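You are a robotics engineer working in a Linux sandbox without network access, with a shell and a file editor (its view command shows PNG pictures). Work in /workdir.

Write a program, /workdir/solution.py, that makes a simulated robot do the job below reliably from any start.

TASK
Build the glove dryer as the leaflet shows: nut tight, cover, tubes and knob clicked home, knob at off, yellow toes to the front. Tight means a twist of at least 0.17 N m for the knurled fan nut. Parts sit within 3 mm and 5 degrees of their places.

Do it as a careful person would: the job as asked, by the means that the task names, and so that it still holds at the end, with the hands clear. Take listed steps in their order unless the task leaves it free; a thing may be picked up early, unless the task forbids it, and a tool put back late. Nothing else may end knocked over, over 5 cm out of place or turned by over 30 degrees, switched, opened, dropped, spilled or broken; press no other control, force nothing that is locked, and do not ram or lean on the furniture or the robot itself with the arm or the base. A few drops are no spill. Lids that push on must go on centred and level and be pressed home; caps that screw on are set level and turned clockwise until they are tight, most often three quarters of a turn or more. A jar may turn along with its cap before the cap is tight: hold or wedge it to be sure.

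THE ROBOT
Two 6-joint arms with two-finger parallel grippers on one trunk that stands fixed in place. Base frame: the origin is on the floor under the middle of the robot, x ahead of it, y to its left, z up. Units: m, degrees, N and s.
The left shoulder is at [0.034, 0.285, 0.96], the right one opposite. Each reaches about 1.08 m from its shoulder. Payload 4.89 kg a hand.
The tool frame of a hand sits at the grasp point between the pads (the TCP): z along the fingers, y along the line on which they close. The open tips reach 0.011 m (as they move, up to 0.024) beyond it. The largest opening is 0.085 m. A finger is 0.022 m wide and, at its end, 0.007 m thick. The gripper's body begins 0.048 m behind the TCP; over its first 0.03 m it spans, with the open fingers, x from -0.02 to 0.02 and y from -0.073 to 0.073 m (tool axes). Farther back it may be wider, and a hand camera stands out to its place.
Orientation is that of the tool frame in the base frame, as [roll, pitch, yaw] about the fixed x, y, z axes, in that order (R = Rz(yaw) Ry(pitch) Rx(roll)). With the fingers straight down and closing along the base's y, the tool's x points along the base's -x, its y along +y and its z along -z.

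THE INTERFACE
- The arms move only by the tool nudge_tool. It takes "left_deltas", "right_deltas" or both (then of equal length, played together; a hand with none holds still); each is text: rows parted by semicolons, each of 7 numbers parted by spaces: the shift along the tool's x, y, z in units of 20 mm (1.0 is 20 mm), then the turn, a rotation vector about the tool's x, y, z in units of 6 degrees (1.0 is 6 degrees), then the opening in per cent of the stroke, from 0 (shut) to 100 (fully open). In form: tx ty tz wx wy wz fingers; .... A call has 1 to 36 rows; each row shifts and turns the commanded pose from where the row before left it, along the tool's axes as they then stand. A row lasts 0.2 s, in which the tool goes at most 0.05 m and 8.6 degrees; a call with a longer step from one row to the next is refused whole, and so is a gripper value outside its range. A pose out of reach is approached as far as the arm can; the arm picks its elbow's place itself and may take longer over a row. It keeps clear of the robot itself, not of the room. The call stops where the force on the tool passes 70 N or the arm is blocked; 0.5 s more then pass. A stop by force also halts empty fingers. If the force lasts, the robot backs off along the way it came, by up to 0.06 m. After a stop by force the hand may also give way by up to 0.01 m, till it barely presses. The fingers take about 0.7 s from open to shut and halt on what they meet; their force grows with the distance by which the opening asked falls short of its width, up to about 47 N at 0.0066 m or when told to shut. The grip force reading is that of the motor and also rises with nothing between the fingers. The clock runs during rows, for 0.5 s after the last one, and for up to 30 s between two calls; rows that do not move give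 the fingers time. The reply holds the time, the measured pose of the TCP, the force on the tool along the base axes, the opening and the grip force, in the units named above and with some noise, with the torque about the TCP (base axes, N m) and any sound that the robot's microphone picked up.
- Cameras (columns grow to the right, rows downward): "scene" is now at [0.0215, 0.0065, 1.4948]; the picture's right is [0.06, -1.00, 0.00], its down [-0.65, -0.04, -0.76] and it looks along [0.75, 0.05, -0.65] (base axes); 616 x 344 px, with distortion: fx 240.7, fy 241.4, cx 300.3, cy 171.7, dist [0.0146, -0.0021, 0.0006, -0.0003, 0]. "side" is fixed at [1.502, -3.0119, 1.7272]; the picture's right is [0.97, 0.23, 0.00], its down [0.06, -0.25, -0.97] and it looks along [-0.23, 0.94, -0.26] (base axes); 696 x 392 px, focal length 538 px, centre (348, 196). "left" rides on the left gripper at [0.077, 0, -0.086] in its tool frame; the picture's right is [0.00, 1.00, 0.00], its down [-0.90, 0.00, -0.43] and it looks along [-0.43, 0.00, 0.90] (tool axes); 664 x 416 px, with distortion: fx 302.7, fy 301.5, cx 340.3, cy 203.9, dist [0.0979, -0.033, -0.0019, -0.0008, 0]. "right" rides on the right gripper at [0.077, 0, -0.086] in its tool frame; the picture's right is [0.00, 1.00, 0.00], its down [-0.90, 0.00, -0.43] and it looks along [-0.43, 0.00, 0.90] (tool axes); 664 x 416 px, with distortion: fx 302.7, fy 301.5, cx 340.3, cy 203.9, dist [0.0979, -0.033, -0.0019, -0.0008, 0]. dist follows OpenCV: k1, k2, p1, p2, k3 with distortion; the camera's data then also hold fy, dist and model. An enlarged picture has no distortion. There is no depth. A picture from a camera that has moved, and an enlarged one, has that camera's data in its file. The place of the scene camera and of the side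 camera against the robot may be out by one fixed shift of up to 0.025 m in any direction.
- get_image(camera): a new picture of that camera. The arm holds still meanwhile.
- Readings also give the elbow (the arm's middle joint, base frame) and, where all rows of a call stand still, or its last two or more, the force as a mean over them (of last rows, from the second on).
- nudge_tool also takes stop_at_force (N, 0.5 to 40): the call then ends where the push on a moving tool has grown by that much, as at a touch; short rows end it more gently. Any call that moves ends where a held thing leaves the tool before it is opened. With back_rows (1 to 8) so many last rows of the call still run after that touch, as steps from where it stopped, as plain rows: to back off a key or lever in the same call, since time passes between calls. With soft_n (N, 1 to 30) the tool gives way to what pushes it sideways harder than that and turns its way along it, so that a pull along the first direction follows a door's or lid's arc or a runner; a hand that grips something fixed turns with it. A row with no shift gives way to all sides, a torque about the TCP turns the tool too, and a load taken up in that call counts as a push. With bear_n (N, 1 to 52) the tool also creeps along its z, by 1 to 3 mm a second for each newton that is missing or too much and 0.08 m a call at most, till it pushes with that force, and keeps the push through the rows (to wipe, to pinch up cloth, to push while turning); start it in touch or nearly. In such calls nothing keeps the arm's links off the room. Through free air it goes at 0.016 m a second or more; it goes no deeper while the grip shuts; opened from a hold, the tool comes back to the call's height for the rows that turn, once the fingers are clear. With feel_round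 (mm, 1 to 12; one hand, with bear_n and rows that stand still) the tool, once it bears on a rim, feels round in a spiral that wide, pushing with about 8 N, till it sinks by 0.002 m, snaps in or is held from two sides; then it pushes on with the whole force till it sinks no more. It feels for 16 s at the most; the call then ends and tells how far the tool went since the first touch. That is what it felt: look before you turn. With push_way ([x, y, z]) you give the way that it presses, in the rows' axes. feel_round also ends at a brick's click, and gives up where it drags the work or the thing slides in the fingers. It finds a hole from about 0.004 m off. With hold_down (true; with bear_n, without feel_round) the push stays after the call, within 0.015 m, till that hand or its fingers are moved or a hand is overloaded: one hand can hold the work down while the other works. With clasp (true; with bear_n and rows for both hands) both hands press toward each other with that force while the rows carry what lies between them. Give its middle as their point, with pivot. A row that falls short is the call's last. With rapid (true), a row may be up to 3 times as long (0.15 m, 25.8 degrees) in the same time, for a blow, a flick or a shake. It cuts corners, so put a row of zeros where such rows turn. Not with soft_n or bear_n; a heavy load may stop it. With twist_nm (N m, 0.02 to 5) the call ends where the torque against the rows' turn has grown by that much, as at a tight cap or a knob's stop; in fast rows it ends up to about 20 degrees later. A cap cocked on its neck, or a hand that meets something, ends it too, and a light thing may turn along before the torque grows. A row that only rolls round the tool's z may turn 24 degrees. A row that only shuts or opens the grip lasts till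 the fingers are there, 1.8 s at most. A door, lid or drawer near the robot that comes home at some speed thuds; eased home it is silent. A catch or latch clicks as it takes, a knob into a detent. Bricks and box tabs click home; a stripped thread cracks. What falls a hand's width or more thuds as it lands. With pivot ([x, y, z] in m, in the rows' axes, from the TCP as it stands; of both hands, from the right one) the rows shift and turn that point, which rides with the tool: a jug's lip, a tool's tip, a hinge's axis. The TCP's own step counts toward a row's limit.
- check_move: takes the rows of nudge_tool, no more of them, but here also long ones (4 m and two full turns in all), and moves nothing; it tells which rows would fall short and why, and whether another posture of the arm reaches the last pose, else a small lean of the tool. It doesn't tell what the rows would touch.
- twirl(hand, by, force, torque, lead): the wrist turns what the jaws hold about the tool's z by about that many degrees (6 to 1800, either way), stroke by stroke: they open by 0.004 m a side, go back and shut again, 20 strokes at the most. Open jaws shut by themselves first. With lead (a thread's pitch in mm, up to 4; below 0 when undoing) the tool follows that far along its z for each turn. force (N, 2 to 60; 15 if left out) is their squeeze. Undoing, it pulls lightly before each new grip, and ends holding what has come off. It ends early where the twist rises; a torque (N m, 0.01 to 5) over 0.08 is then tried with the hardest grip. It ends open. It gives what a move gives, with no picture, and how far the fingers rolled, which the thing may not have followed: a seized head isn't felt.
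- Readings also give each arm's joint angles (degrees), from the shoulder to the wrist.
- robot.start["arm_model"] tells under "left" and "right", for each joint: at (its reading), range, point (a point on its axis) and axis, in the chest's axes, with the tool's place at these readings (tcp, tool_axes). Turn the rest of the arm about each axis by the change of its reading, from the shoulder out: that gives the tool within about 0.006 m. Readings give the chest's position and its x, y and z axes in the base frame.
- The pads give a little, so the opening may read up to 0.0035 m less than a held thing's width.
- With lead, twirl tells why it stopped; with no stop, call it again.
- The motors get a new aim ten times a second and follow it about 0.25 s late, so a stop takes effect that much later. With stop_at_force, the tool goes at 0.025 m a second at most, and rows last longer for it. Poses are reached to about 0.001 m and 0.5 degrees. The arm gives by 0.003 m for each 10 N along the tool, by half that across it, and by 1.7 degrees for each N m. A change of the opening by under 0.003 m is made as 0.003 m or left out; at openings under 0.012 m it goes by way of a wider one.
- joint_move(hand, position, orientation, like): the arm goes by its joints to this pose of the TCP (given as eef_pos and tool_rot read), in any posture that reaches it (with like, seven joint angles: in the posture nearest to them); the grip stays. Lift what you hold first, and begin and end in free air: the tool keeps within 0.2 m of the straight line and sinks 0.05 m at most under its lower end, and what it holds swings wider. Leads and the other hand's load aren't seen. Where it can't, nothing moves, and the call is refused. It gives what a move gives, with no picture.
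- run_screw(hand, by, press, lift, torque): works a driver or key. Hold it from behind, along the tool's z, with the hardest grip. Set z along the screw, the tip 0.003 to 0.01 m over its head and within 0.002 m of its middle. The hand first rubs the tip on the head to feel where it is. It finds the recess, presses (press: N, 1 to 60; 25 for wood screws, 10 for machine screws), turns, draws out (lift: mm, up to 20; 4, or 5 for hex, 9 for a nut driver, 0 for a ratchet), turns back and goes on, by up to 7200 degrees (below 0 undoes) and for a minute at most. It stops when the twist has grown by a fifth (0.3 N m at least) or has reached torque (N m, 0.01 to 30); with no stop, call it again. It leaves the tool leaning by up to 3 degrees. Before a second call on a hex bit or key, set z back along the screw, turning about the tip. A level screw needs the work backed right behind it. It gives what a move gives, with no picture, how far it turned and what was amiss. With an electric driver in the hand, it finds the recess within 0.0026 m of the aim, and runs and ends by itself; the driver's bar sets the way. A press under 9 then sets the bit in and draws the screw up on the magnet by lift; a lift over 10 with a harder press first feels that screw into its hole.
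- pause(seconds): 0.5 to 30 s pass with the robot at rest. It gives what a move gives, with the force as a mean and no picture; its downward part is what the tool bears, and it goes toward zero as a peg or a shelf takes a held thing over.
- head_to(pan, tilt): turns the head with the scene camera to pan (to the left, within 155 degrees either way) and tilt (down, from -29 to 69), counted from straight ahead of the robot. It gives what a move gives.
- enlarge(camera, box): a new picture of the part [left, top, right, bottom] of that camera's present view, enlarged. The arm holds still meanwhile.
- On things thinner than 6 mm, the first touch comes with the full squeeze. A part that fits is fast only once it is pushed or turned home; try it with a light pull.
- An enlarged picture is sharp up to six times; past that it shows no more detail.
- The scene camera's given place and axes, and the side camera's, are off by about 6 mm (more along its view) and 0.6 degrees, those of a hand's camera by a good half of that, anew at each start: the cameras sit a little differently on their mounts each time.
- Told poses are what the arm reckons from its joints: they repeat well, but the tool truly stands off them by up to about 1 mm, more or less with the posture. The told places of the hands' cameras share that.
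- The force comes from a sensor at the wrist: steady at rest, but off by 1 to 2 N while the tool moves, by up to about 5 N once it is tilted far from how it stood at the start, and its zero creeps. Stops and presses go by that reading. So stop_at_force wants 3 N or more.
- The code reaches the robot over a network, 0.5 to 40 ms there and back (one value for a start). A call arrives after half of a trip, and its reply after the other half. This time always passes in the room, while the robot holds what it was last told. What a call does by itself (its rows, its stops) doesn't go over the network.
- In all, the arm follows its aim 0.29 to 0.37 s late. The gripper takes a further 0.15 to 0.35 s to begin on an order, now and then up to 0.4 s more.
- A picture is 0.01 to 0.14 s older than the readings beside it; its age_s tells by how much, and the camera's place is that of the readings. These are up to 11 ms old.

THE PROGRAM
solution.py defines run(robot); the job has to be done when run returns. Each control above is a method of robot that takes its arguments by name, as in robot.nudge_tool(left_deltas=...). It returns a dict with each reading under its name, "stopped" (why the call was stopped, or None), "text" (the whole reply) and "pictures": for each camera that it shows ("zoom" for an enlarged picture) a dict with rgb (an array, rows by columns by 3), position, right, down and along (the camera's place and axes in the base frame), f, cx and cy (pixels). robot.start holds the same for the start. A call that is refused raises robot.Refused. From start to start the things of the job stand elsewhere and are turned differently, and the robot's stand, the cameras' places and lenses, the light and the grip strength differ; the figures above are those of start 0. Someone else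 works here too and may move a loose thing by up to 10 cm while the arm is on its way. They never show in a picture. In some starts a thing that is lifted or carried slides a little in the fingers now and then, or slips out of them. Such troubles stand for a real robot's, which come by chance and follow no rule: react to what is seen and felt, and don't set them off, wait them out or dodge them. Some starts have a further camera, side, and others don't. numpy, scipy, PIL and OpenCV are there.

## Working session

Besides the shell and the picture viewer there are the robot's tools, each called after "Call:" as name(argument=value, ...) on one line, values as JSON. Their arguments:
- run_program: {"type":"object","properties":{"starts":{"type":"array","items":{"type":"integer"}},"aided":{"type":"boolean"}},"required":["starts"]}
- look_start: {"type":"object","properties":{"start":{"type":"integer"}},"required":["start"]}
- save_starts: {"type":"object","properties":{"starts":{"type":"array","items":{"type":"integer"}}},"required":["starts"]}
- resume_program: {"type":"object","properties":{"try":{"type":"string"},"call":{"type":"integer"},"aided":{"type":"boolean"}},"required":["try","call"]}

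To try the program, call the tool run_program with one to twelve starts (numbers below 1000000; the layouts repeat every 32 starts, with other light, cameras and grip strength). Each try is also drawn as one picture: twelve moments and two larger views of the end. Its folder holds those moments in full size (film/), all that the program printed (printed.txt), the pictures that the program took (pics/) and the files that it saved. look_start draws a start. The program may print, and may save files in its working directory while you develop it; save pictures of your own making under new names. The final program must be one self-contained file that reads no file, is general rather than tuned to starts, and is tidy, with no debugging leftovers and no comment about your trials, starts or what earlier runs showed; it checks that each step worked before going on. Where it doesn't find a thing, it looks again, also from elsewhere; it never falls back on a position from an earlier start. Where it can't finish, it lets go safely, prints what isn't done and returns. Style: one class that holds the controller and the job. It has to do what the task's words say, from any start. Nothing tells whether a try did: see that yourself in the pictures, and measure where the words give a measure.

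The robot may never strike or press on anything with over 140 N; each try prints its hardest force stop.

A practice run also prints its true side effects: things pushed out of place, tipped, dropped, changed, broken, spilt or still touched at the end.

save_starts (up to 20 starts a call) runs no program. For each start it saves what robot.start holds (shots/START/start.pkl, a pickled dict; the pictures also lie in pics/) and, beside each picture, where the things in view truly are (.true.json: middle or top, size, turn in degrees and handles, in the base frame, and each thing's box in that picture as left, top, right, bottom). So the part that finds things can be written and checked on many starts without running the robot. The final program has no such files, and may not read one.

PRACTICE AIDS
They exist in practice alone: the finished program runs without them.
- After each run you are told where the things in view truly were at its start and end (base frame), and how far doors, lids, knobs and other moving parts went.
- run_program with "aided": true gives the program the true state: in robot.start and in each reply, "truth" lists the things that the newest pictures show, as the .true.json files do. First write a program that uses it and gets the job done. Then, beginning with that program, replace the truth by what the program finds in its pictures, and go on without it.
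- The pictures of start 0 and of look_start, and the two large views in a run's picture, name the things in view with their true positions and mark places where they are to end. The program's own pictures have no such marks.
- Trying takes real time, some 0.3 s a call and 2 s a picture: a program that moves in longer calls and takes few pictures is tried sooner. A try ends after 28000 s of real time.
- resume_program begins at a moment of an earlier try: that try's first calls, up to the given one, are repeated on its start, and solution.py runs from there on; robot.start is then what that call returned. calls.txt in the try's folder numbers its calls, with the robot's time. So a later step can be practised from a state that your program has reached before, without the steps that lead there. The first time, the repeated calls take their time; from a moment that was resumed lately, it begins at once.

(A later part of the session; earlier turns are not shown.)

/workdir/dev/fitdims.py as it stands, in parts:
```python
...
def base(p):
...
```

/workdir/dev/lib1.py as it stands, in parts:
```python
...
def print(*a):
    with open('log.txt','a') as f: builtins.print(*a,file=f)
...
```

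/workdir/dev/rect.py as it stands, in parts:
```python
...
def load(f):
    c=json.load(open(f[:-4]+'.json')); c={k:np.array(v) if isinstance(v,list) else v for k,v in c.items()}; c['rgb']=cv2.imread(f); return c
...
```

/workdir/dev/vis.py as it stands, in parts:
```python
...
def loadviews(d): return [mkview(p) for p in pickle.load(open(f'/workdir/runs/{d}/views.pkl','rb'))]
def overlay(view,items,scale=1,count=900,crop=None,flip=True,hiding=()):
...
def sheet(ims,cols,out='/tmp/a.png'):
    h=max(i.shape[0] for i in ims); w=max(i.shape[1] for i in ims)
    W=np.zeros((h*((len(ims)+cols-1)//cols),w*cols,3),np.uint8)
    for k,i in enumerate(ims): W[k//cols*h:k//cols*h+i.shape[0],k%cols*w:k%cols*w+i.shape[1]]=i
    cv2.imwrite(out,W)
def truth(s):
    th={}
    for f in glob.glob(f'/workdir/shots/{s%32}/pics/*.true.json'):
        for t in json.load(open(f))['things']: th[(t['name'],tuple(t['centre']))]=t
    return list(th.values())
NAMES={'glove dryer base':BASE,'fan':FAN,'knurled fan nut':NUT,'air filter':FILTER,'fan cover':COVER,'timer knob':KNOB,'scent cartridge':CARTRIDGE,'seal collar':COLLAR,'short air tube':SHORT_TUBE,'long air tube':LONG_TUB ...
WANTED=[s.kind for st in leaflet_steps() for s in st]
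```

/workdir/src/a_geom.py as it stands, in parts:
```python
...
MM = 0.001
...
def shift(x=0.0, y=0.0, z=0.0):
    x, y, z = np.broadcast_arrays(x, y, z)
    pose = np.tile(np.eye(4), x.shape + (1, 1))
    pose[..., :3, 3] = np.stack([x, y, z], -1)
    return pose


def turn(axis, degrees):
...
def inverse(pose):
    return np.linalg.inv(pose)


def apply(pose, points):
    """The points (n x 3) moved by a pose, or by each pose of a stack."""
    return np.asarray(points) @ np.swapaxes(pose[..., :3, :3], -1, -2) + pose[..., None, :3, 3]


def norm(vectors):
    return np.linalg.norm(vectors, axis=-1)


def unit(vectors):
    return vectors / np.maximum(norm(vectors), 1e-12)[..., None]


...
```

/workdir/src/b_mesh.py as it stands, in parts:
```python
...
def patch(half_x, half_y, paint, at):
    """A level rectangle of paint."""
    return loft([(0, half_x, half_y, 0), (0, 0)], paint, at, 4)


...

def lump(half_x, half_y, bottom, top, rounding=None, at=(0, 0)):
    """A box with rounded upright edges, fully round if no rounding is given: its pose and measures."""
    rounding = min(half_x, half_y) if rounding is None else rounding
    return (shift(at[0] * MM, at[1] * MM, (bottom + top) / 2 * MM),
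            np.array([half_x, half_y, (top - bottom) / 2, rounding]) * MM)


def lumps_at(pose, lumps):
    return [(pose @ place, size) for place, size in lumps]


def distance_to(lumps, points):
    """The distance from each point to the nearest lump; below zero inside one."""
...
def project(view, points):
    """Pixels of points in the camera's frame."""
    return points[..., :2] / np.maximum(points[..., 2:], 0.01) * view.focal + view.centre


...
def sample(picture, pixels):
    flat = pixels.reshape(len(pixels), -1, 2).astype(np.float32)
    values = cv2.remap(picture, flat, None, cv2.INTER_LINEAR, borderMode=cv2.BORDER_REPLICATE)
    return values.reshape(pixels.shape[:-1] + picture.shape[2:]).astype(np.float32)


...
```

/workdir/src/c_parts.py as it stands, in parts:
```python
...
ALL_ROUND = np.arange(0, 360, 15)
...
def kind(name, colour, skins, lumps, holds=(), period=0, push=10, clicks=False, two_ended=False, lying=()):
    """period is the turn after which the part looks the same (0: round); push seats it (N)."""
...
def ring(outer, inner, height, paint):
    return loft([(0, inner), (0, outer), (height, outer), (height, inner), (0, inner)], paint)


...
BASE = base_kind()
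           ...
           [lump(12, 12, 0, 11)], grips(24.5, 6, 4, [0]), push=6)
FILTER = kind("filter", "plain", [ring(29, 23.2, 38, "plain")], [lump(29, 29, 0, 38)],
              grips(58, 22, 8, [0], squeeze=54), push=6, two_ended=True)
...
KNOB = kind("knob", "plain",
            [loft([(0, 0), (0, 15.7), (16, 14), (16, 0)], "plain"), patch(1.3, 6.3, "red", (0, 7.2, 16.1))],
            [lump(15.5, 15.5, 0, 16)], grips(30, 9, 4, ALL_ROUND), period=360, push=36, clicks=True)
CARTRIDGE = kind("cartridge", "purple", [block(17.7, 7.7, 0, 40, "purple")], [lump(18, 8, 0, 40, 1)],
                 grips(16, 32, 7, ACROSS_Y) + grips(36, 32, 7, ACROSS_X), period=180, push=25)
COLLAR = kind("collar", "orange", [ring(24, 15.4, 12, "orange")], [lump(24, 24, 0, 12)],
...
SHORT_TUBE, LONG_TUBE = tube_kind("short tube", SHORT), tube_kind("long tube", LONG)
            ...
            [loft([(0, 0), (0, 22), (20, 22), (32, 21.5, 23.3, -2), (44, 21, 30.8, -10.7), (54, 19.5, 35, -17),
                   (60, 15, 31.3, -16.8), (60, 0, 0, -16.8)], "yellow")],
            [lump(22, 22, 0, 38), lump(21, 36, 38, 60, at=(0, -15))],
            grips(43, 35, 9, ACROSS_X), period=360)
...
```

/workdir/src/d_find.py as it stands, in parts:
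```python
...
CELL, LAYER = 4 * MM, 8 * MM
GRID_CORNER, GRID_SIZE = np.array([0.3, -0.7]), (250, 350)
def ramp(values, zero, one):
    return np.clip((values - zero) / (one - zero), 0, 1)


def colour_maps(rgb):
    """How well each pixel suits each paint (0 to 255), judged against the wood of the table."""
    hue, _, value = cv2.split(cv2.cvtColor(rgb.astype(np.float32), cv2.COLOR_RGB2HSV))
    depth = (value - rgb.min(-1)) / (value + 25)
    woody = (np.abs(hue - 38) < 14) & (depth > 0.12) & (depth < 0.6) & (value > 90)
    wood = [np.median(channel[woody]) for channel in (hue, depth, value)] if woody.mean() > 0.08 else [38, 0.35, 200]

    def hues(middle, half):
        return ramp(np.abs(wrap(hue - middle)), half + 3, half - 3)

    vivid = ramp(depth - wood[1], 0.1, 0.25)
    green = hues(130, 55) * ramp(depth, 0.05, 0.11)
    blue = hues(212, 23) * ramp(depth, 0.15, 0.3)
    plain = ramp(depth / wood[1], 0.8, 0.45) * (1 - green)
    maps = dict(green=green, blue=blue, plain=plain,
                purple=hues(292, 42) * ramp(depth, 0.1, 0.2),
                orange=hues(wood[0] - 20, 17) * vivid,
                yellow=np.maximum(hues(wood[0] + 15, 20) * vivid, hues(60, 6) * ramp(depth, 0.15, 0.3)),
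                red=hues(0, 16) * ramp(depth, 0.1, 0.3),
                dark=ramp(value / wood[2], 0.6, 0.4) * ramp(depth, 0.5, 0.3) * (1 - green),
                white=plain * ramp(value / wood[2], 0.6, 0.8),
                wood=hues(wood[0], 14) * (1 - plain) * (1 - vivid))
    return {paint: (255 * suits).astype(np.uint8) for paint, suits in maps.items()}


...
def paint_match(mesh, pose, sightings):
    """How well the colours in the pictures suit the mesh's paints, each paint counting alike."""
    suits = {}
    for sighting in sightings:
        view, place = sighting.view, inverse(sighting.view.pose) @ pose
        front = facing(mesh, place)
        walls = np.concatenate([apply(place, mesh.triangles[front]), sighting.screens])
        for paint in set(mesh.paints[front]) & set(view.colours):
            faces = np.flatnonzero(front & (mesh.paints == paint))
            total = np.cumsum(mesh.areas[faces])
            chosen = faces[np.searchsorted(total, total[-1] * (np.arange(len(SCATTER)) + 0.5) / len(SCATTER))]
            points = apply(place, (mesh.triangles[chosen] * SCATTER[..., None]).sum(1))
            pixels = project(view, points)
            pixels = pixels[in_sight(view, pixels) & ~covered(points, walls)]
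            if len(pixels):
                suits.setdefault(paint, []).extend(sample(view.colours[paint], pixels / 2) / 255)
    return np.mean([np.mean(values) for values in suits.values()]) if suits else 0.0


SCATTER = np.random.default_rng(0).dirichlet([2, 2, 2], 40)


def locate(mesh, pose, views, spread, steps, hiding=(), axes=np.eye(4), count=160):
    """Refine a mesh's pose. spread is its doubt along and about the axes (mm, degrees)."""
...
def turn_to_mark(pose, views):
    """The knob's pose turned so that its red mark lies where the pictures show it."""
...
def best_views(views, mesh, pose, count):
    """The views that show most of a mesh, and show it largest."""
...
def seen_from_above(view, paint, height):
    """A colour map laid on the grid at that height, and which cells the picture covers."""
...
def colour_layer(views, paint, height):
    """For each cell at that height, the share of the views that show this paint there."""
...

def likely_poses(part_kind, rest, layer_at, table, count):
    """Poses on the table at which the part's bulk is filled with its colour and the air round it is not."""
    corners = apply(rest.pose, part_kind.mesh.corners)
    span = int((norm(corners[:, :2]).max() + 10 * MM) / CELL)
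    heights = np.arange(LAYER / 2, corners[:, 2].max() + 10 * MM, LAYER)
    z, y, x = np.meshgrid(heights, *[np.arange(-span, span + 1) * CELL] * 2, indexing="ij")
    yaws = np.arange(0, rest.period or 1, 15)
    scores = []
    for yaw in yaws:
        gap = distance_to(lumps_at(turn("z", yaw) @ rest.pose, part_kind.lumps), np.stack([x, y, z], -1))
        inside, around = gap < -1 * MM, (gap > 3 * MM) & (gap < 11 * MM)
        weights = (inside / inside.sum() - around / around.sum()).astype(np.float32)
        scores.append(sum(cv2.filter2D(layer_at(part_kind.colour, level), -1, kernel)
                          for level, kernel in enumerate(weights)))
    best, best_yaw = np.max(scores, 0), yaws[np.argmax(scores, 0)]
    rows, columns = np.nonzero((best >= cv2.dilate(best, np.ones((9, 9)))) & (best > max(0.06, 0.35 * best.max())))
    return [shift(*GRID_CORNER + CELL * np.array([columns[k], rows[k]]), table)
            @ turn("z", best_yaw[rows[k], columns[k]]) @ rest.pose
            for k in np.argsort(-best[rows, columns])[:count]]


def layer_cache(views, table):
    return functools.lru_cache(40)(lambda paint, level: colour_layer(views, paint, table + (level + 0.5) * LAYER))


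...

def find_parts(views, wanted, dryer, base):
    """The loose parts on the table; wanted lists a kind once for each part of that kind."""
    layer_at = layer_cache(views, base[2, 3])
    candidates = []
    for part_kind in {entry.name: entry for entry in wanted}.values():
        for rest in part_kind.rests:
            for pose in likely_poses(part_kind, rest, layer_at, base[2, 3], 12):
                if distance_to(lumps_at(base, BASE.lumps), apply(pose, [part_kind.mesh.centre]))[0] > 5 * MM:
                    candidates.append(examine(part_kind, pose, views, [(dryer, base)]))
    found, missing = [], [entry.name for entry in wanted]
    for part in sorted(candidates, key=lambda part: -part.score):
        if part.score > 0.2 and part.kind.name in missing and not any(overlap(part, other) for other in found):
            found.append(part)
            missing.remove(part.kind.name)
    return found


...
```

View /tmp/a.png

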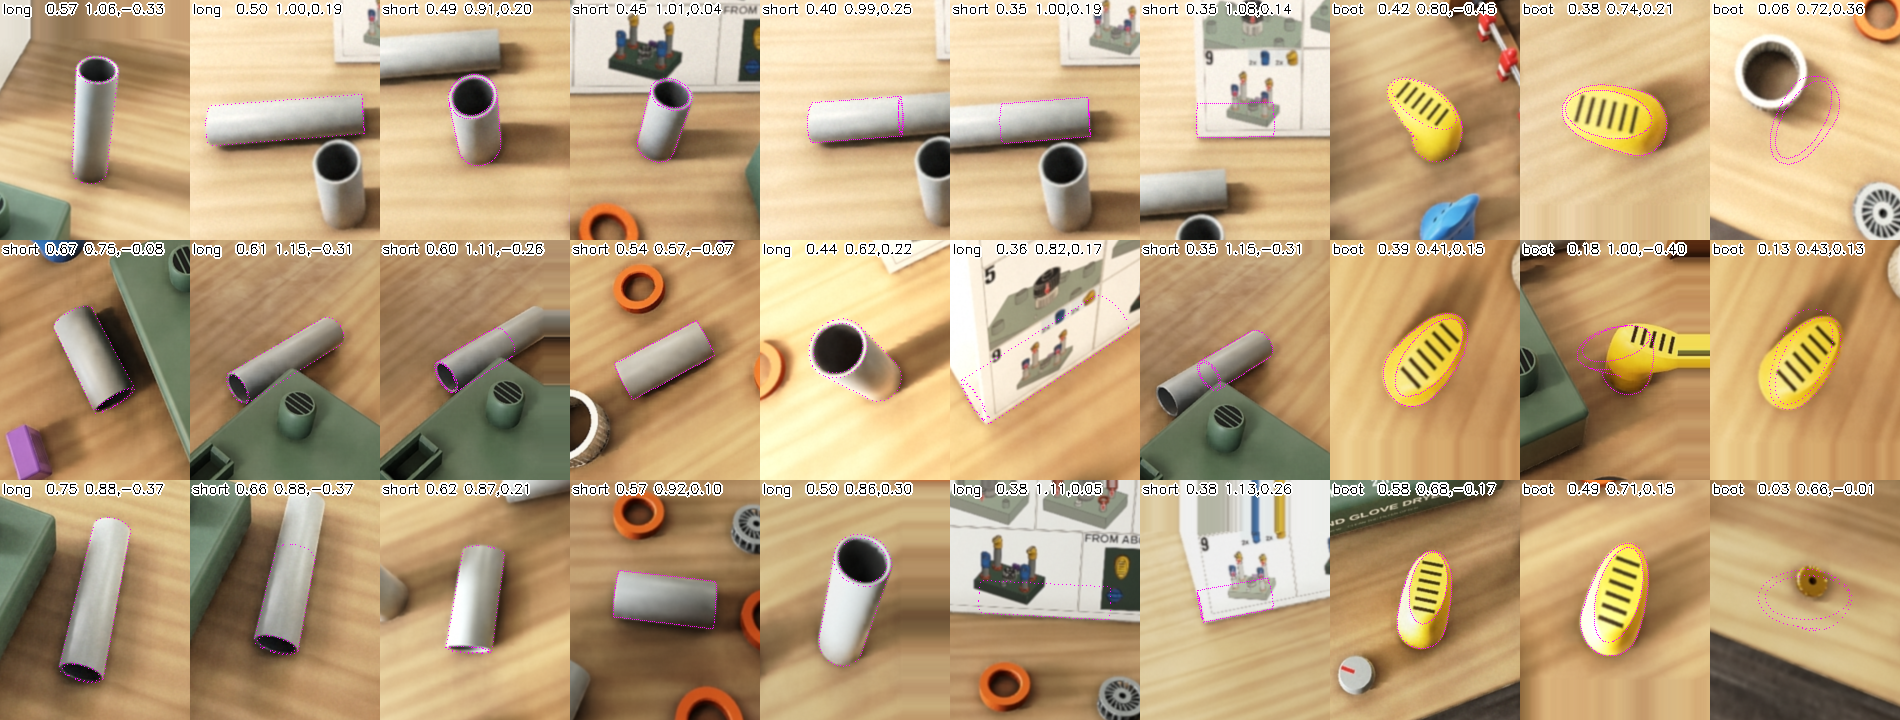

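```bash
cd /workdir; cat > /tmp/v.py <<'E'
exec(open('/workdir/dev/vis.py').read())
ims=[]
def rect(v,T,w,h,k=4):
    a,b=np.meshgrid((np.arange(w*k)+.5)/k-w/2,-((np.arange(h*k)+.5)/k-h/2)); p=np.stack([a,b,0*a],-1)*MM
    q=project(v,apply(inverse(v.pose)@T,p.reshape(-1,3))).reshape(h*k,w*k,2)
    im=np.ascontiguousarray(sample(v.rgb,q).astype('u1')[...,::-1])
    for x in range(-40,41,10):
        im[:6,int((x+w/2)*k)%(w*k)]=(255,0,255); im[int((h/2-x)*k)%(h*k),:(14 if x==0 else 6)]=(255,0,255)
    return im
K={k.name:k for k in WANTED}; out={'b':[],'g':[],'c':[]}
for s in (128,133):
    V=loadviews('012_start%d'%s); B,M,P=pickle.load(open('/workdir/dev/scene%d.pkl'%s,'rb'))
    for v in V: v.pose=v.told@M[v.hand]
    for n,T in P:
        for key,F in {'boot nozzle':[('b',shift(0,-.015,.06))],'glove nozzle':[('g',turn('z',a)@shift(0,-.008,.05)@turn('x',90)) for a in (0,180)],'cartridge':[('c',turn('z',a)@shift(0,-.008,.02)@turn('x',90)) for a in (0,180)]}.get(n,[]):
            for v in best_views(V,K[n].mesh,T,8):
                e=(inverse(T@F)@v.pose)[:3,3]; out[key].append((unit(e)[2]/norm(e),rect(v,T@F,60,90)))
for k in out: ims+=[i for _,i in sorted(out[k],key=lambda x:-x[0])[:5]]
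sheet(ims,8)
E
python3 /tmp/v.py
```

```text
(no output)
```

View /tmp/a.png

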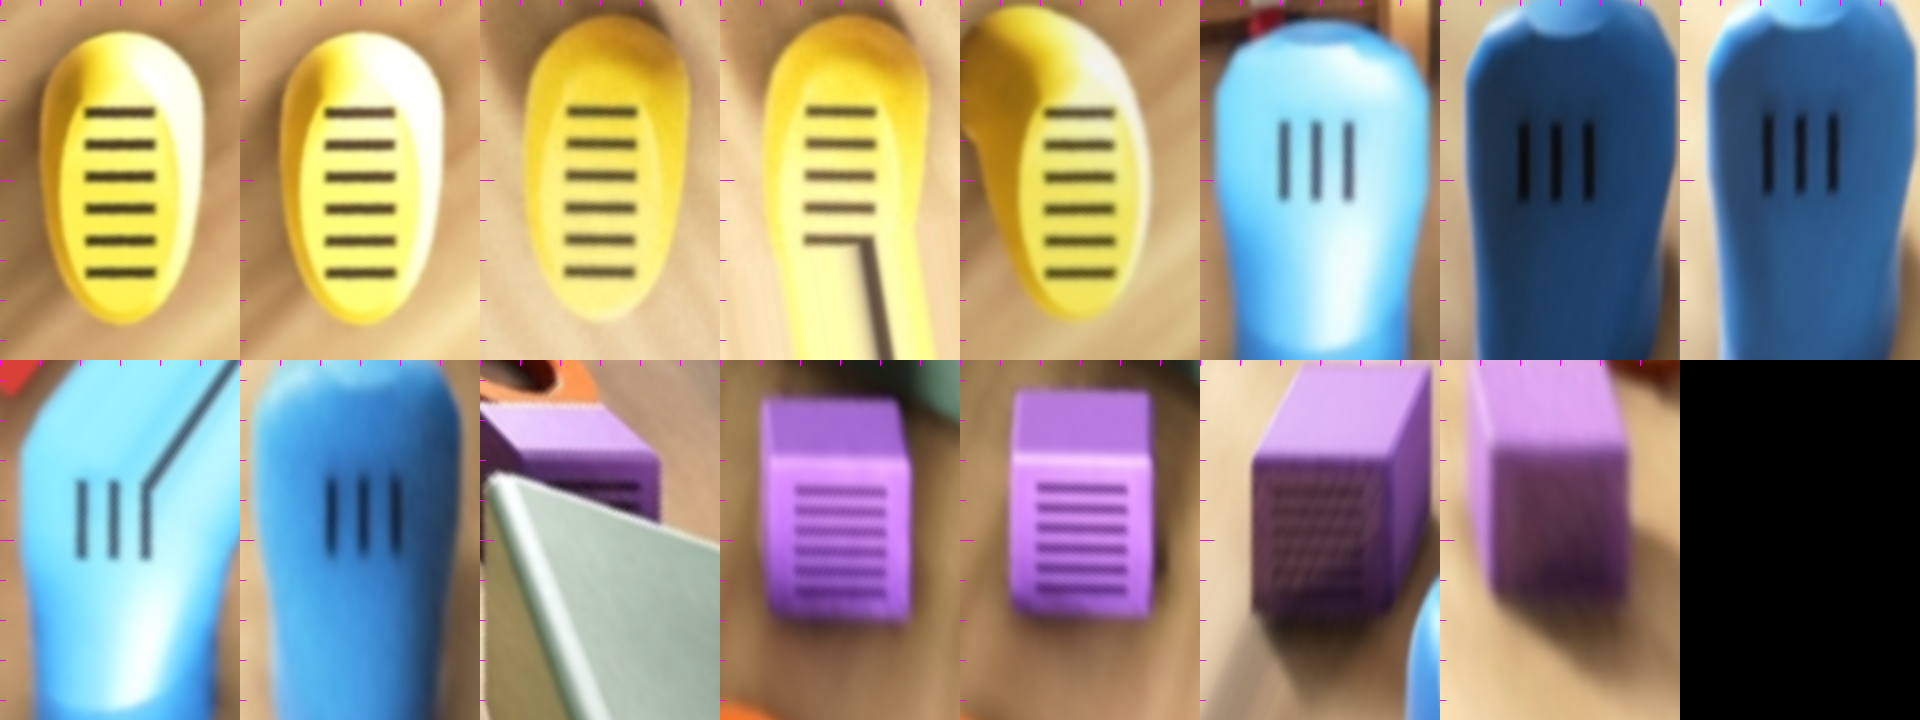

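```bash
cd /workdir; python3 - <<'E'
s=open('src/c_parts.py').read()
s=s.replace('''                   (60, 15, 31.3, -16.8), (60, 0, 0, -16.8)], "yellow")],
''','''                   (58.5, 16.6, 32.6, -17), (60, 14, 30, -17), (60, 0, 0, -17)], "yellow")]
            + [patch(9, 1.3, "stripe", (0, y, 60.1)) for y in range(2, -39, -8)],
''')
s=s.replace("period=180, push=25)","period=180, push=25, two_ended=True)")
open('src/c_parts.py','w').write(s)
s=open('src/d_find.py').read()
i=s.index('def find_parts')
s=s[:i]+'''def cell_values(grid, points):
    """What a map of the table holds under these points."""
    columns, rows = np.moveaxis(np.rint((points[..., :2] - GRID_CORNER) / CELL).astype(int), -1, 0)
    return grid[np.clip(rows, 0, GRID_SIZE[1] - 1), np.clip(columns, 0, GRID_SIZE[0] - 1)]


def bare_wood(views, table):
    """The cells where some view shows the table's own top."""
    shown = functools.reduce(np.maximum, (cv2.blur(seen_from_above(view, "wood", table)[0], (3, 3)) for view in views))
    return shown > 0.55


def find_parts(views, wanted, dryer, base):
    """The loose parts on the table; wanted lists a kind once for each part of that kind."""
    layer_at, bare = layer_cache(views, base[2, 3]), bare_wood(views, base[2, 3])
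    candidates = []
    for part_kind in {entry.name: entry for entry in wanted}.values():
        for rest in part_kind.rests:
            for pose in likely_poses(part_kind, rest, layer_at, base[2, 3], 30):
                middle = apply(pose, [part_kind.mesh.centre])
                corners = apply(pose, part_kind.mesh.corners)
                around = corners + 12 * MM * unit((corners - middle) * [1, 1, 0])
                alone = ramp(cell_values(bare, around).mean(), 0.3, 0.75)
                if alone > 0.3 and distance_to(lumps_at(base, BASE.lumps), middle)[0] > 5 * MM:
                    candidates.append(examine(part_kind, pose, views, [(dryer, base)]))
                    candidates[-1].score *= alone
    found, missing = [], [entry.name for entry in wanted]
    for part in sorted(candidates, key=lambda part: -part.score * (1.25 if part.kind is LONG_TUBE else 1)):
        if part.score > 0.25 and part.kind.name in missing and not any(overlap(part, other) for other in found):
            found.append(part)
            missing.remove(part.kind.name)
    return found


def examine(part_kind, pose, views, hiding):
    """A part fitted to the views near a pose at which it may rest."""
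    mesh, views = part_kind.mesh, best_views(views, part_kind.mesh, pose, 6)
    result = locate(mesh, pose, views, [5, 5, 0, 0, 0, 12], (4, 2, 2), hiding, count=80)
    if result.match > 0.2:
        pose = turn_to_mark(result.pose, views) if part_kind is KNOB else result.pose
        result = locate(mesh, pose, views, [3, 3, 1, 0, 0, 6], (1, 1), hiding, count=80)
    return Record(kind=part_kind, pose=result.pose, score=result.score * min(1.0, result.seen / 60))


def overlap(first, second):
    def reaches_into(part, other):
        core = (part.kind.mesh.corners + part.kind.mesh.centre) / 2
        return distance_to(lumps_at(other.pose, other.kind.lumps), apply(part.pose, core)).min() < 0

    return reaches_into(first, second) or reaches_into(second, first)
'''
open('src/d_find.py','w').write(s)
E
python3 dev/t_find.py 128 129 130 132 133 & python3 dev/t_find.py 135 142 146 147 157 > /tmp/o2; wait; cat /tmp/o2
```

```text
128 base [-0.1 -0.3 -1.2] -0.2 n 16 cands 151 t 1.1 0.3 10.3
    long  0.57 ?, colla 0.68, colla 0.65, knob 0.64, long  0.50, boot  0.63, glove 0.62, boot  0.62, cover 0.59, glove 0.57, fan 0.56, short 0.50 ?, fan n 0.46, short 0.46 ?, cartr 0.45, colla 0.27 !5
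    rest: short 0.37*, long  0.33*, long  0.32, short 0.32, knob 0.31*, short 0.29*, short 0.29*, long  0.26, short 0.25*
129 base [-0.4  0.7 -0.1] -0.1 n 17 cands 133 t 1.1 0.3 9.6
    long  0.64, glove 0.71, long  0.56 ?, boot  0.69, glove 0.68, short 0.68 ?, colla 0.67, knob 0.63, short 0.62 ?, colla 0.60, colla 0.60, cover 0.59, boot  0.58, cartr 0.55, colla 0.55, fan 0.54, fan n 0.49
    rest: short 0.40*, short 0.38*, long  0.36, long  0.35, short 0.30, knob 0.30*, short 0.29*, short 0.26*, long  0.26*
130 base [2.  1.  0.2] 0.1 n 17 cands 174 t 1.1 0.3 10.9
    long  0.62 ?, colla 0.73, short 0.67 ?, knob 0.66, glove 0.64, fan n 0.62, fan 0.62, colla 0.62, boot  0.60, colla 0.59, glove 0.58, long  0.44 !3, short 0.54 ?, cover 0.54, cartr 0.51, filte 0.45, colla 0.44 !3
    rest: short 0.60*, long  0.38*, knob 0.34*, short 0.34*, boot  0.32*, long  0.32, long  0.30*, long  0.28, short 0.26
132 base [-0.1  0.9 -0.5] 0.1 n 16 cands 168 t 1.1 0.3 10.9
    long  0.61, long  0.56 ?, boot  0.69, glove 0.68, colla 0.66, colla 0.66, glove 0.64, fan 0.64, colla 0.63, short 0.63 ?, short 0.60 ?, cover 0.59, cartr 0.55, knob 0.53, fan n 0.45, colla 0.31 !9
    rest: short 0.57*, short 0.38*, knob 0.33*, long  0.33*, long  0.32, short 0.31, long  0.25, short 0.24*, fan 0.23*
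133 base [-0.2  0.2  0.4] 0.3 n 17 cands 154 t 1.1 0.3 10.7
    long  0.75 ?, colla 0.72, boot  0.66, colla 0.65, glove 0.63, glove 0.63, long  0.50, colla 0.63, short 0.62 ?, boot  0.61, knob 0.61, cover 0.60, colla 0.58, cartr 0.58, short 0.57 ?, fan n 0.53, fan 0.48
    rest: short 0.66*, short 0.43*, short 0.34, long  0.32, short 0.32, long  0.29, knob 0.28*, short 0.26*, short 0.24*
135 base [-0.6  1.2 -0.3] 0.2 n 17 cands 137 t 1.1 0.3 9.9
    long  0.64 ?, long  0.61, boot  0.70, short 0.69 ?, colla 0.68, short 0.67 ?, cartr 0.66, knob 0.64, colla 0.64, glove 0.61, colla 0.60, colla 0.58, glove 0.57, cover 0.57, fan n 0.55, filte 0.55, fan 0.54
    rest: long  0.36, short 0.35*, short 0.34*, knob 0.34*, short 0.33, long  0.31, filte 0.24*, long  0.24*, short 0.24*
142 base [-0.6 -0.2 -0.2] 0.4 n 16 cands 148 t 1.1 0.3 10.0
    long  0.66, boot  0.74, colla 0.69, colla 0.66, glove 0.66, knob 0.65, glove 0.65, colla 0.64, short 0.63 ?, short 0.60 ?, cover 0.59, cartr 0.58, long  0.45 ?, colla 0.55, fan n 0.52, fan 0.51
    rest: short 0.54*, short 0.36, knob 0.35*, short 0.33*, long  0.30*, long  0.29, long  0.29, long  0.28*, long  0.27
146 base [ 0.1  0.7 -1. ] -0.1 n 16 cands 158 t 1.1 0.3 10.8
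    boot  0.76, colla 0.75, colla 0.74, long  0.57, colla 0.69, fan 0.68, knob 0.67, colla 0.66, short 0.65 ?, boot  0.64, glove 0.64, long  0.49 ?, glove 0.60, short 0.59 ?, cover 0.59, fan n 0.50
    rest: short 0.48*, short 0.41*, fan n 0.34, short 0.33, knob 0.31*, long  0.27*, short 0.26*, short 0.24*, short 0.23*
147 base [-0.5  0.2 -0.1] 0.6 n 17 cands 122 t 1.1 0.3 9.7
    long  0.62, boot  0.74, short 0.73 ?, colla 0.72, short 0.68 ?, long  0.54 ?, boot  0.67, glove 0.67, knob 0.66, colla 0.64, colla 0.62, glove 0.62, cover 0.59, cartr 0.58, fan n 0.55, fan 0.52, colla 0.26 !8
    rest: short 0.47*, short 0.42*, long  0.40*, knob 0.32*, long  0.32, long  0.25, short 0.24*, short 0.23*, short 0.22
157 base [-0.6  0.5  0.3] 0.1 n 17 cands 134 t 1.1 0.3 9.7
    long  0.70, long  0.61 ?, colla 0.74, glove 0.70, short 0.70 ?, boot  0.68, cartr 0.65, short 0.64 ?, colla 0.63, fan 0.61, boot  0.59, knob 0.59, glove 0.58, cover 0.57, colla 0.49, colla 0.47, fan n 0.47
    rest: short 0.56*, short 0.56*, short 0.45*, short 0.33*, knob 0.33*, short 0.31, long  0.29, long  0.28, fan 0.23*
```

```bash
cd /workdir; cat > /tmp/v.py <<'E'
exec(open('/workdir/dev/vis.py').read())
ims=[]
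for s in (128,129,132,133,142,147):
    V=loadviews('012_start%d'%s); SV=[v for v in V if v.tag=='survey']
    B,M,P=pickle.load(open('/workdir/dev/scene%d.pkl'%s,'rb'))
    for v in V: v.pose=v.told@M[v.hand]
    la=layer_cache(SV,B[2,3]); bw=bare_wood(SV,B[2,3])
    row=[np.ascontiguousarray((x.T[::-1,::-1]*255).astype('u1')) for x in (bw,la('plain',4))]
    ims+=[cv2.cvtColor(x,cv2.COLOR_GRAY2BGR) for x in row]
    for t in truth(s):
        k=NAMES[t['name']]
        if k in (FILTER,FAN):
            T=shift(*t['centre'][:2],B[2,3]); r=examine(k,T,SV,[]); c=[norm((p-T)[:2,3]) for p in likely_poses(k,k.rests[0],la,B[2,3],30)]
            vs=best_views(SV,k.mesh,T,6); q=locate(k.mesh,r.pose,vs,[1,1,1,0,0,0],(1,))
            print(s,k.name,len(vs),'score %.2f sup %.2f match %.2f'%(r.score,q.support,q.match),((r.pose-T)[:3,3]*1e3).round(1),np.argmin(c),round(min(c)*1e3))
            if k is FILTER: ims.append(np.hstack([overlay(v,[(k.mesh,r.pose)],2,200,(175,250)) for v in vs[:2]]))
sheet(ims,6)
E
python3 /tmp/v.py
```

```text
128 fan 6 score 0.71 sup 0.74 match 0.95 [-0.4  0.3  2.7] 0 1
128 filter 6 score 0.32 sup 0.58 match 0.36 [-0.4 -0.7  2.9] 0 135
129 fan 6 score 0.79 sup 0.80 match 0.99 [-1.2  1.   0.7] 0 2
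129 filter 6 score 0.35 sup 0.64 match 0.35 [-0.5  1.3  0.7] 4 153
132 fan 6 score 0.82 sup 0.82 match 0.99 [0.3 0.2 1.2] 0 1
132 filter 6 score 0.47 sup 0.69 match 0.54 [-0.4  0.7  1. ] 4 111
133 fan 6 score 0.75 sup 0.76 match 0.99 [0.  0.6 1. ] 0 2
133 filter 6 score 0.44 sup 0.65 match 0.55 [ 0.5 -0.1  1.7] 7 108
142 fan 6 score 0.82 sup 0.83 match 0.99 [-0.7  0.6 -0. ] 0 1
142 filter 6 score 0.46 sup 0.68 match 0.53 [-0.8 -0.7  1.5] 19 30
147 fan 6 score 0.80 sup 0.81 match 1.00 [ 0.1 -0.6  1.1] 0 4
147 filter 6 score 0.48 sup 0.67 match 0.60 [-0.3 -0.5  1.1] 0 150
```

View /tmp/a.png

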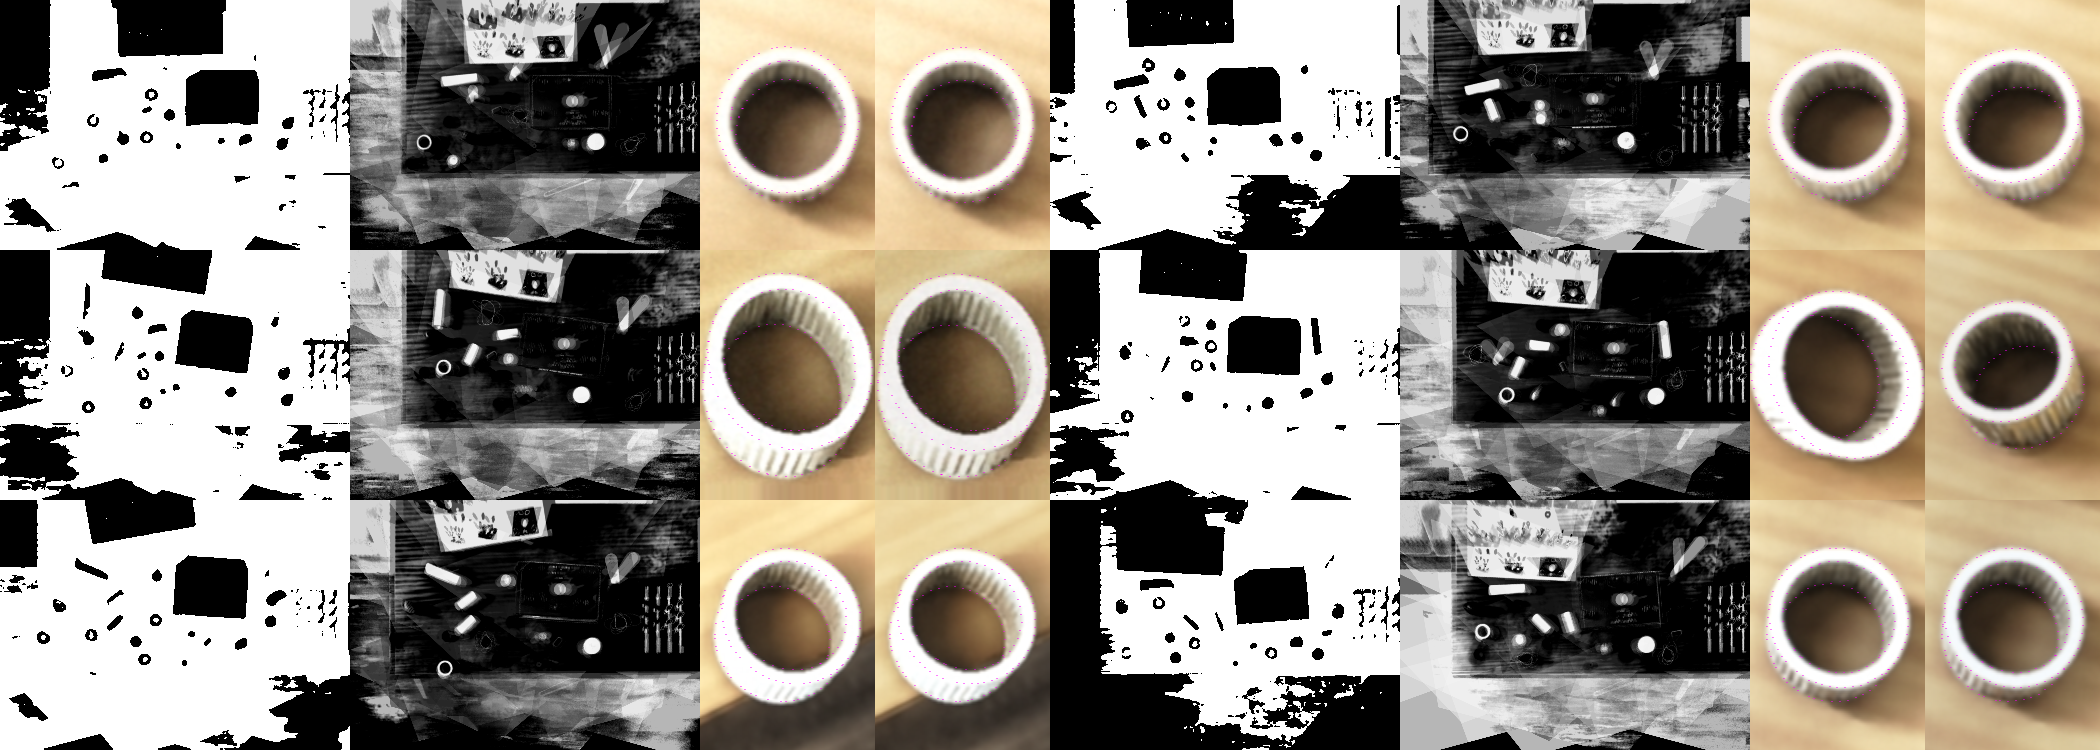

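```bash
cd /workdir; python3 - <<'E'
s=open('src/c_parts.py').read()
s=s.replace('[ring(29, 23.2, 38, "plain")]','[ring(29, 23.2, 38, "plain pleats")]')
open('src/c_parts.py','w').write(s)
s=open('src/b_mesh.py').read()
s=s.replace('''def lump(half_x''','''def surface_points(mesh, faces, count):
    """Points spread evenly over these faces of a mesh, and the normals there."""
    total = np.cumsum(mesh.areas[faces])
    chosen = faces[np.searchsorted(total, total[-1] * (np.arange(count) + 0.5) / count)]
    shares = np.random.default_rng(0).dirichlet([1.5, 1.5, 1.5], count)
    return (mesh.triangles[chosen] * shares[..., None]).sum(1), mesh.normals[chosen]


def lump(half_x''',1)
open('src/b_mesh.py','w').write(s)
s=open('src/d_find.py').read()
s=s.replace('''            faces = np.flatnonzero(front & (mesh.paints == paint))
            total = np.cumsum(mesh.areas[faces])
            chosen = faces[np.searchsorted(total, total[-1] * (np.arange(len(SCATTER)) + 0.5) / len(SCATTER))]
            points = apply(place, (mesh.triangles[chosen] * SCATTER[..., None]).sum(1))
''','''            points = apply(place, surface_points(mesh, np.flatnonzero(front & (mesh.paints == paint)), 40)[0])
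''')
s=s.replace('''SCATTER = np.random.default_rng(0).dirichlet([2, 2, 2], 40)


''','')
i=s.index('def likely_poses'); j=s.index('    best, best_yaw')
s=s[:i]+'''def likely_poses(part_kind, rest, layer_at, table, count):
    """Poses on the table at which the part's surface has its colour and the air round it has not."""
    mesh = part_kind.mesh
    corners = apply(rest.pose, mesh.corners)
    span = int((norm(corners[:, :2]).max() + 10 * MM) / CELL)
    heights = np.arange(LAYER / 2, corners[:, 2].max() + 10 * MM, LAYER)
    z, y, x = np.meshgrid(heights, *[np.arange(-span, span + 1) * CELL] * 2, indexing="ij")
    shown = (mesh.paints == part_kind.colour) & (mesh.normals @ rest.pose[2, :3] > -0.3)
    points, normals = surface_points(mesh, np.flatnonzero(shown), 3000)
    yaws = np.arange(0, rest.period or 1, 15)
    scores = []
    for yaw in yaws:
        pose = turn("z", yaw) @ rest.pose
        cells = np.floor(apply(pose, points - 2 * MM * normals) / [CELL, CELL, LAYER] + [span + 0.5, span + 0.5, 0])
        weights = np.zeros(x.shape, np.float32)
        np.add.at(weights, tuple(np.maximum(cells.T[::-1], 0).astype(int)), 1 / len(points))
        around = np.abs(distance_to(lumps_at(pose, part_kind.lumps), np.stack([x, y, z], -1)) - 7 * MM) < 4 * MM
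        weights -= around / around.sum()
        scores.append(sum(cv2.filter2D(layer_at(part_kind.colour, level), -1, kernel)
                          for level, kernel in enumerate(weights)))
'''+s[j:]
i=s.index('def bare_wood'); j=s.index('def find_parts')
s=s[:i]+'''def wood_around(part_kind, pose, wood):
    """The share of the ground round a part that is the table's bare top."""
    corners = apply(pose, part_kind.mesh.corners)
    ways = turn("z", ALL_ROUND)[:, :3, 0]
    fence = corners[np.argmax(corners @ ways.T, 0)] + 12 * MM * ways
    fence = np.linspace(fence, np.roll(fence, 1, 0), 5)
    lengths = np.broadcast_to(norm((fence[0] - fence[-1])[:, :2]), fence.shape[:2])
    return np.average(cell_values(wood, fence) > 0.2, weights=lengths)


'''+s[j:]
s=s.replace('''    layer_at, bare = layer_cache(views, base[2, 3]), bare_wood(views, base[2, 3])
''','''    layer_at, wood = layer_cache(views, base[2, 3]), colour_layer(views, "wood", base[2, 3])
''')
s=s.replace('''                corners = apply(pose, part_kind.mesh.corners)
                around = corners + 12 * MM * unit((corners - middle) * [1, 1, 0])
                alone = ramp(cell_values(bare, around).mean(), 0.3, 0.75)
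''','''                alone = ramp(wood_around(part_kind, pose, wood), 0.25, 0.65)
''')
s=s.replace("(depth > 0.12) & (depth < 0.6) & (value > 90)","(depth > 0.17) & (depth < 0.6) & (value > 130)")
s=s.replace("wood=hues(wood[0], 14) * (1 - plain) * (1 - vivid))","wood=hues(wood[0], 14) * (1 - plain) * (1 - vivid) * ramp(value / wood[2], 0.3, 0.5))")
open('src/d_find.py','w').write(s)
E
cat > /tmp/v.py <<'E'
exec(open('/workdir/dev/vis.py').read())
ims=[]
for s in (128,129,130,133,142,147):
    V=loadviews('012_start%d'%s); SV=[v for v in V if v.tag=='survey']
    B,M,P=pickle.load(open('/workdir/dev/scene%d.pkl'%s,'rb'))
    for v in V: v.pose=v.told@M[v.hand]
    w=colour_layer(SV,'wood',B[2,3]); wh=colour_layer(SV,'white',B[2,3]); n=sum(seen_from_above(v,'wood',B[2,3]+.04)[1] for v in SV)
    ims+=[cv2.cvtColor(np.ascontiguousarray((x.T[::-1,::-1]*255).clip(0,255).astype('u1')),cv2.COLOR_GRAY2BGR) for x in (w,wh,n/6)]
sheet(ims,6)
E
python3 /tmp/v.py; python3 dev/t_find.py 128 129 130 132 133 & python3 dev/t_find.py 135 142 146 147 157 > /tmp/o2; wait; cat /tmp/o2
```

```text
128 base [-0.1 -0.3 -1.2] -0.2 n 17 cands 117 t 1.1 0.3 9.0
    long  0.57 ?, fan 0.69, colla 0.68, colla 0.68, long  0.51, knob 0.63, boot  0.62, glove 0.62, boot  0.60, cover 0.59, filte 0.57, glove 0.56, short 0.50 ?, short 0.46 ?, cartr 0.45, fan n 0.45, colla 0.28 !5
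    rest: short 0.40*, short 0.36*, short 0.34, long  0.32*, knob 0.32*, short 0.29*, filte 0.28*, short 0.27*, long  0.25
129 base [-0.4  0.7 -0.1] -0.1 n 18 cands 127 t 1.1 0.3 9.6
    long  0.64, fan 0.80, glove 0.71, boot  0.69, glove 0.68, short 0.68 ?, long  0.54 ?, colla 0.66, short 0.63 ?, filte 0.63, knob 0.63, colla 0.61, colla 0.60, cover 0.59, colla 0.55, cartr 0.55, boot  0.54, fan n 0.44
    rest: short 0.48*, short 0.40*, long  0.35, knob 0.34*, short 0.30, short 0.28*, long  0.26*, filte 0.26*, short 0.24
130 base [2.  1.  0.1] 0.1 n 17 cands 142 t 1.1 0.3 9.9
    fan 0.83, long  0.61 ?, colla 0.72, glove 0.70, short 0.66 ?, knob 0.66, filte 0.65, colla 0.62, colla 0.59, boot  0.58, glove 0.57, fan n 0.57, long  0.45 !3, cover 0.55, short 0.55 ?, cartr 0.50, colla 0.43 !3
    rest: short 0.60*, short 0.35*, knob 0.33*, long  0.31, filte 0.30, filte 0.29, filte 0.27*, short 0.26, short 0.26
132 base [-0.1  0.9 -0.5] 0.1 n 17 cands 127 t 1.1 0.3 10.0
    fan 0.83, long  0.62, boot  0.70, long  0.56 ?, filte 0.69, glove 0.68, glove 0.68, colla 0.65, colla 0.64, short 0.63 ?, short 0.61 ?, colla 0.61, cover 0.58, cartr 0.55, knob 0.53 y-3, fan n 0.45, colla 0.29 !9
    rest: short 0.57*, short 0.38*, knob 0.36*, short 0.34, long  0.32*, short 0.32, fan 0.28*, fan n 0.26*, filte 0.25*
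133 base [-0.2  0.2  0.4] 0.3 n 18 cands 139 t 1.2 0.3 10.7
    long  0.75 ?, fan 0.74, colla 0.72, boot  0.66, colla 0.65, filte 0.64, short 0.63 ?, glove 0.63, glove 0.63, long  0.50, colla 0.62, cover 0.62, boot  0.61, knob 0.61, colla 0.60, cartr 0.58, short 0.56 ?, fan n 0.48
    rest: short 0.66*, short 0.46*, short 0.35, long  0.35, short 0.35, long  0.32, boot  0.32*, knob 0.30*, short 0.26*
135 base [-0.6  1.2 -0.3] 0.2 n 17 cands 134 t 1.1 0.3 9.6
    fan 0.81, long  0.64 ?, long  0.59, boot  0.70, colla 0.69, short 0.69 ?, short 0.67 ?, glove 0.66, filte 0.66, cartr 0.65, colla 0.64, knob 0.64, colla 0.61, glove 0.60, cover 0.59, colla 0.57, fan n 0.54
    rest: long  0.44*, short 0.34*, short 0.34*, long  0.33, knob 0.32*, short 0.32*, long  0.32*, short 0.30, filte 0.29*
142 base [-0.6 -0.2 -0.2] 0.4 n 17 cands 128 t 1.1 0.3 9.6
    long  0.67, fan 0.82, boot  0.79, colla 0.69, colla 0.69, filte 0.67, glove 0.65, glove 0.65, knob 0.64, short 0.64 ?, colla 0.64, colla 0.60, short 0.60 ?, cover 0.60, cartr 0.58, long  0.45 ?, fan n 0.53
    rest: short 0.56*, short 0.38, long  0.35, knob 0.35*, long  0.34, fan n 0.33, short 0.33*, long  0.33, long  0.29*
146 base [ 0.1  0.7 -0.9] -0.1 n 18 cands 127 t 1.1 0.3 9.6
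    fan 0.83, boot  0.76, colla 0.74, long  0.58, filte 0.72, colla 0.71, colla 0.69, glove 0.69, knob 0.66, glove 0.65, short 0.65 ?, colla 0.64, cartr 0.62, boot  0.62, cover 0.60, long  0.47 ?, short 0.59 ?, fan n 0.51
    rest: short 0.49*, short 0.41*, fan n 0.34, knob 0.30*, filte 0.30*, long  0.27*, short 0.27*, long  0.23, short 0.23*
147 base [-0.4  0.2 -0.2] 0.6 n 17 cands 110 t 1.1 0.3 9.5
    fan 0.80, long  0.62, boot  0.75, short 0.73 ?, colla 0.71, short 0.68 ?, boot  0.67, long  0.53 ?, filte 0.66, glove 0.66, knob 0.66, colla 0.64, colla 0.63, glove 0.59, cover 0.59, cartr 0.57, fan n 0.51
    rest: short 0.46*, short 0.45*, knob 0.32*, filte 0.30*, long  0.28*, long  0.25, short 0.25*, colla 0.25, long  0.24*
157 base [-0.6  0.5  0.3] 0.1 n 18 cands 114 t 1.1 0.3 9.6
    long  0.69, long  0.68 ?, fan 0.81, colla 0.73, short 0.70 ?, glove 0.70, boot  0.68, filte 0.66, cartr 0.65, short 0.64 ?, colla 0.63, glove 0.60, knob 0.58, boot  0.58, cover 0.56, colla 0.54, colla 0.51, fan n 0.45
    rest: short 0.61*, short 0.56*, short 0.45*, short 0.41*, knob 0.32*, long  0.29, filte 0.26*, short 0.24*, fan n 0.24*
```

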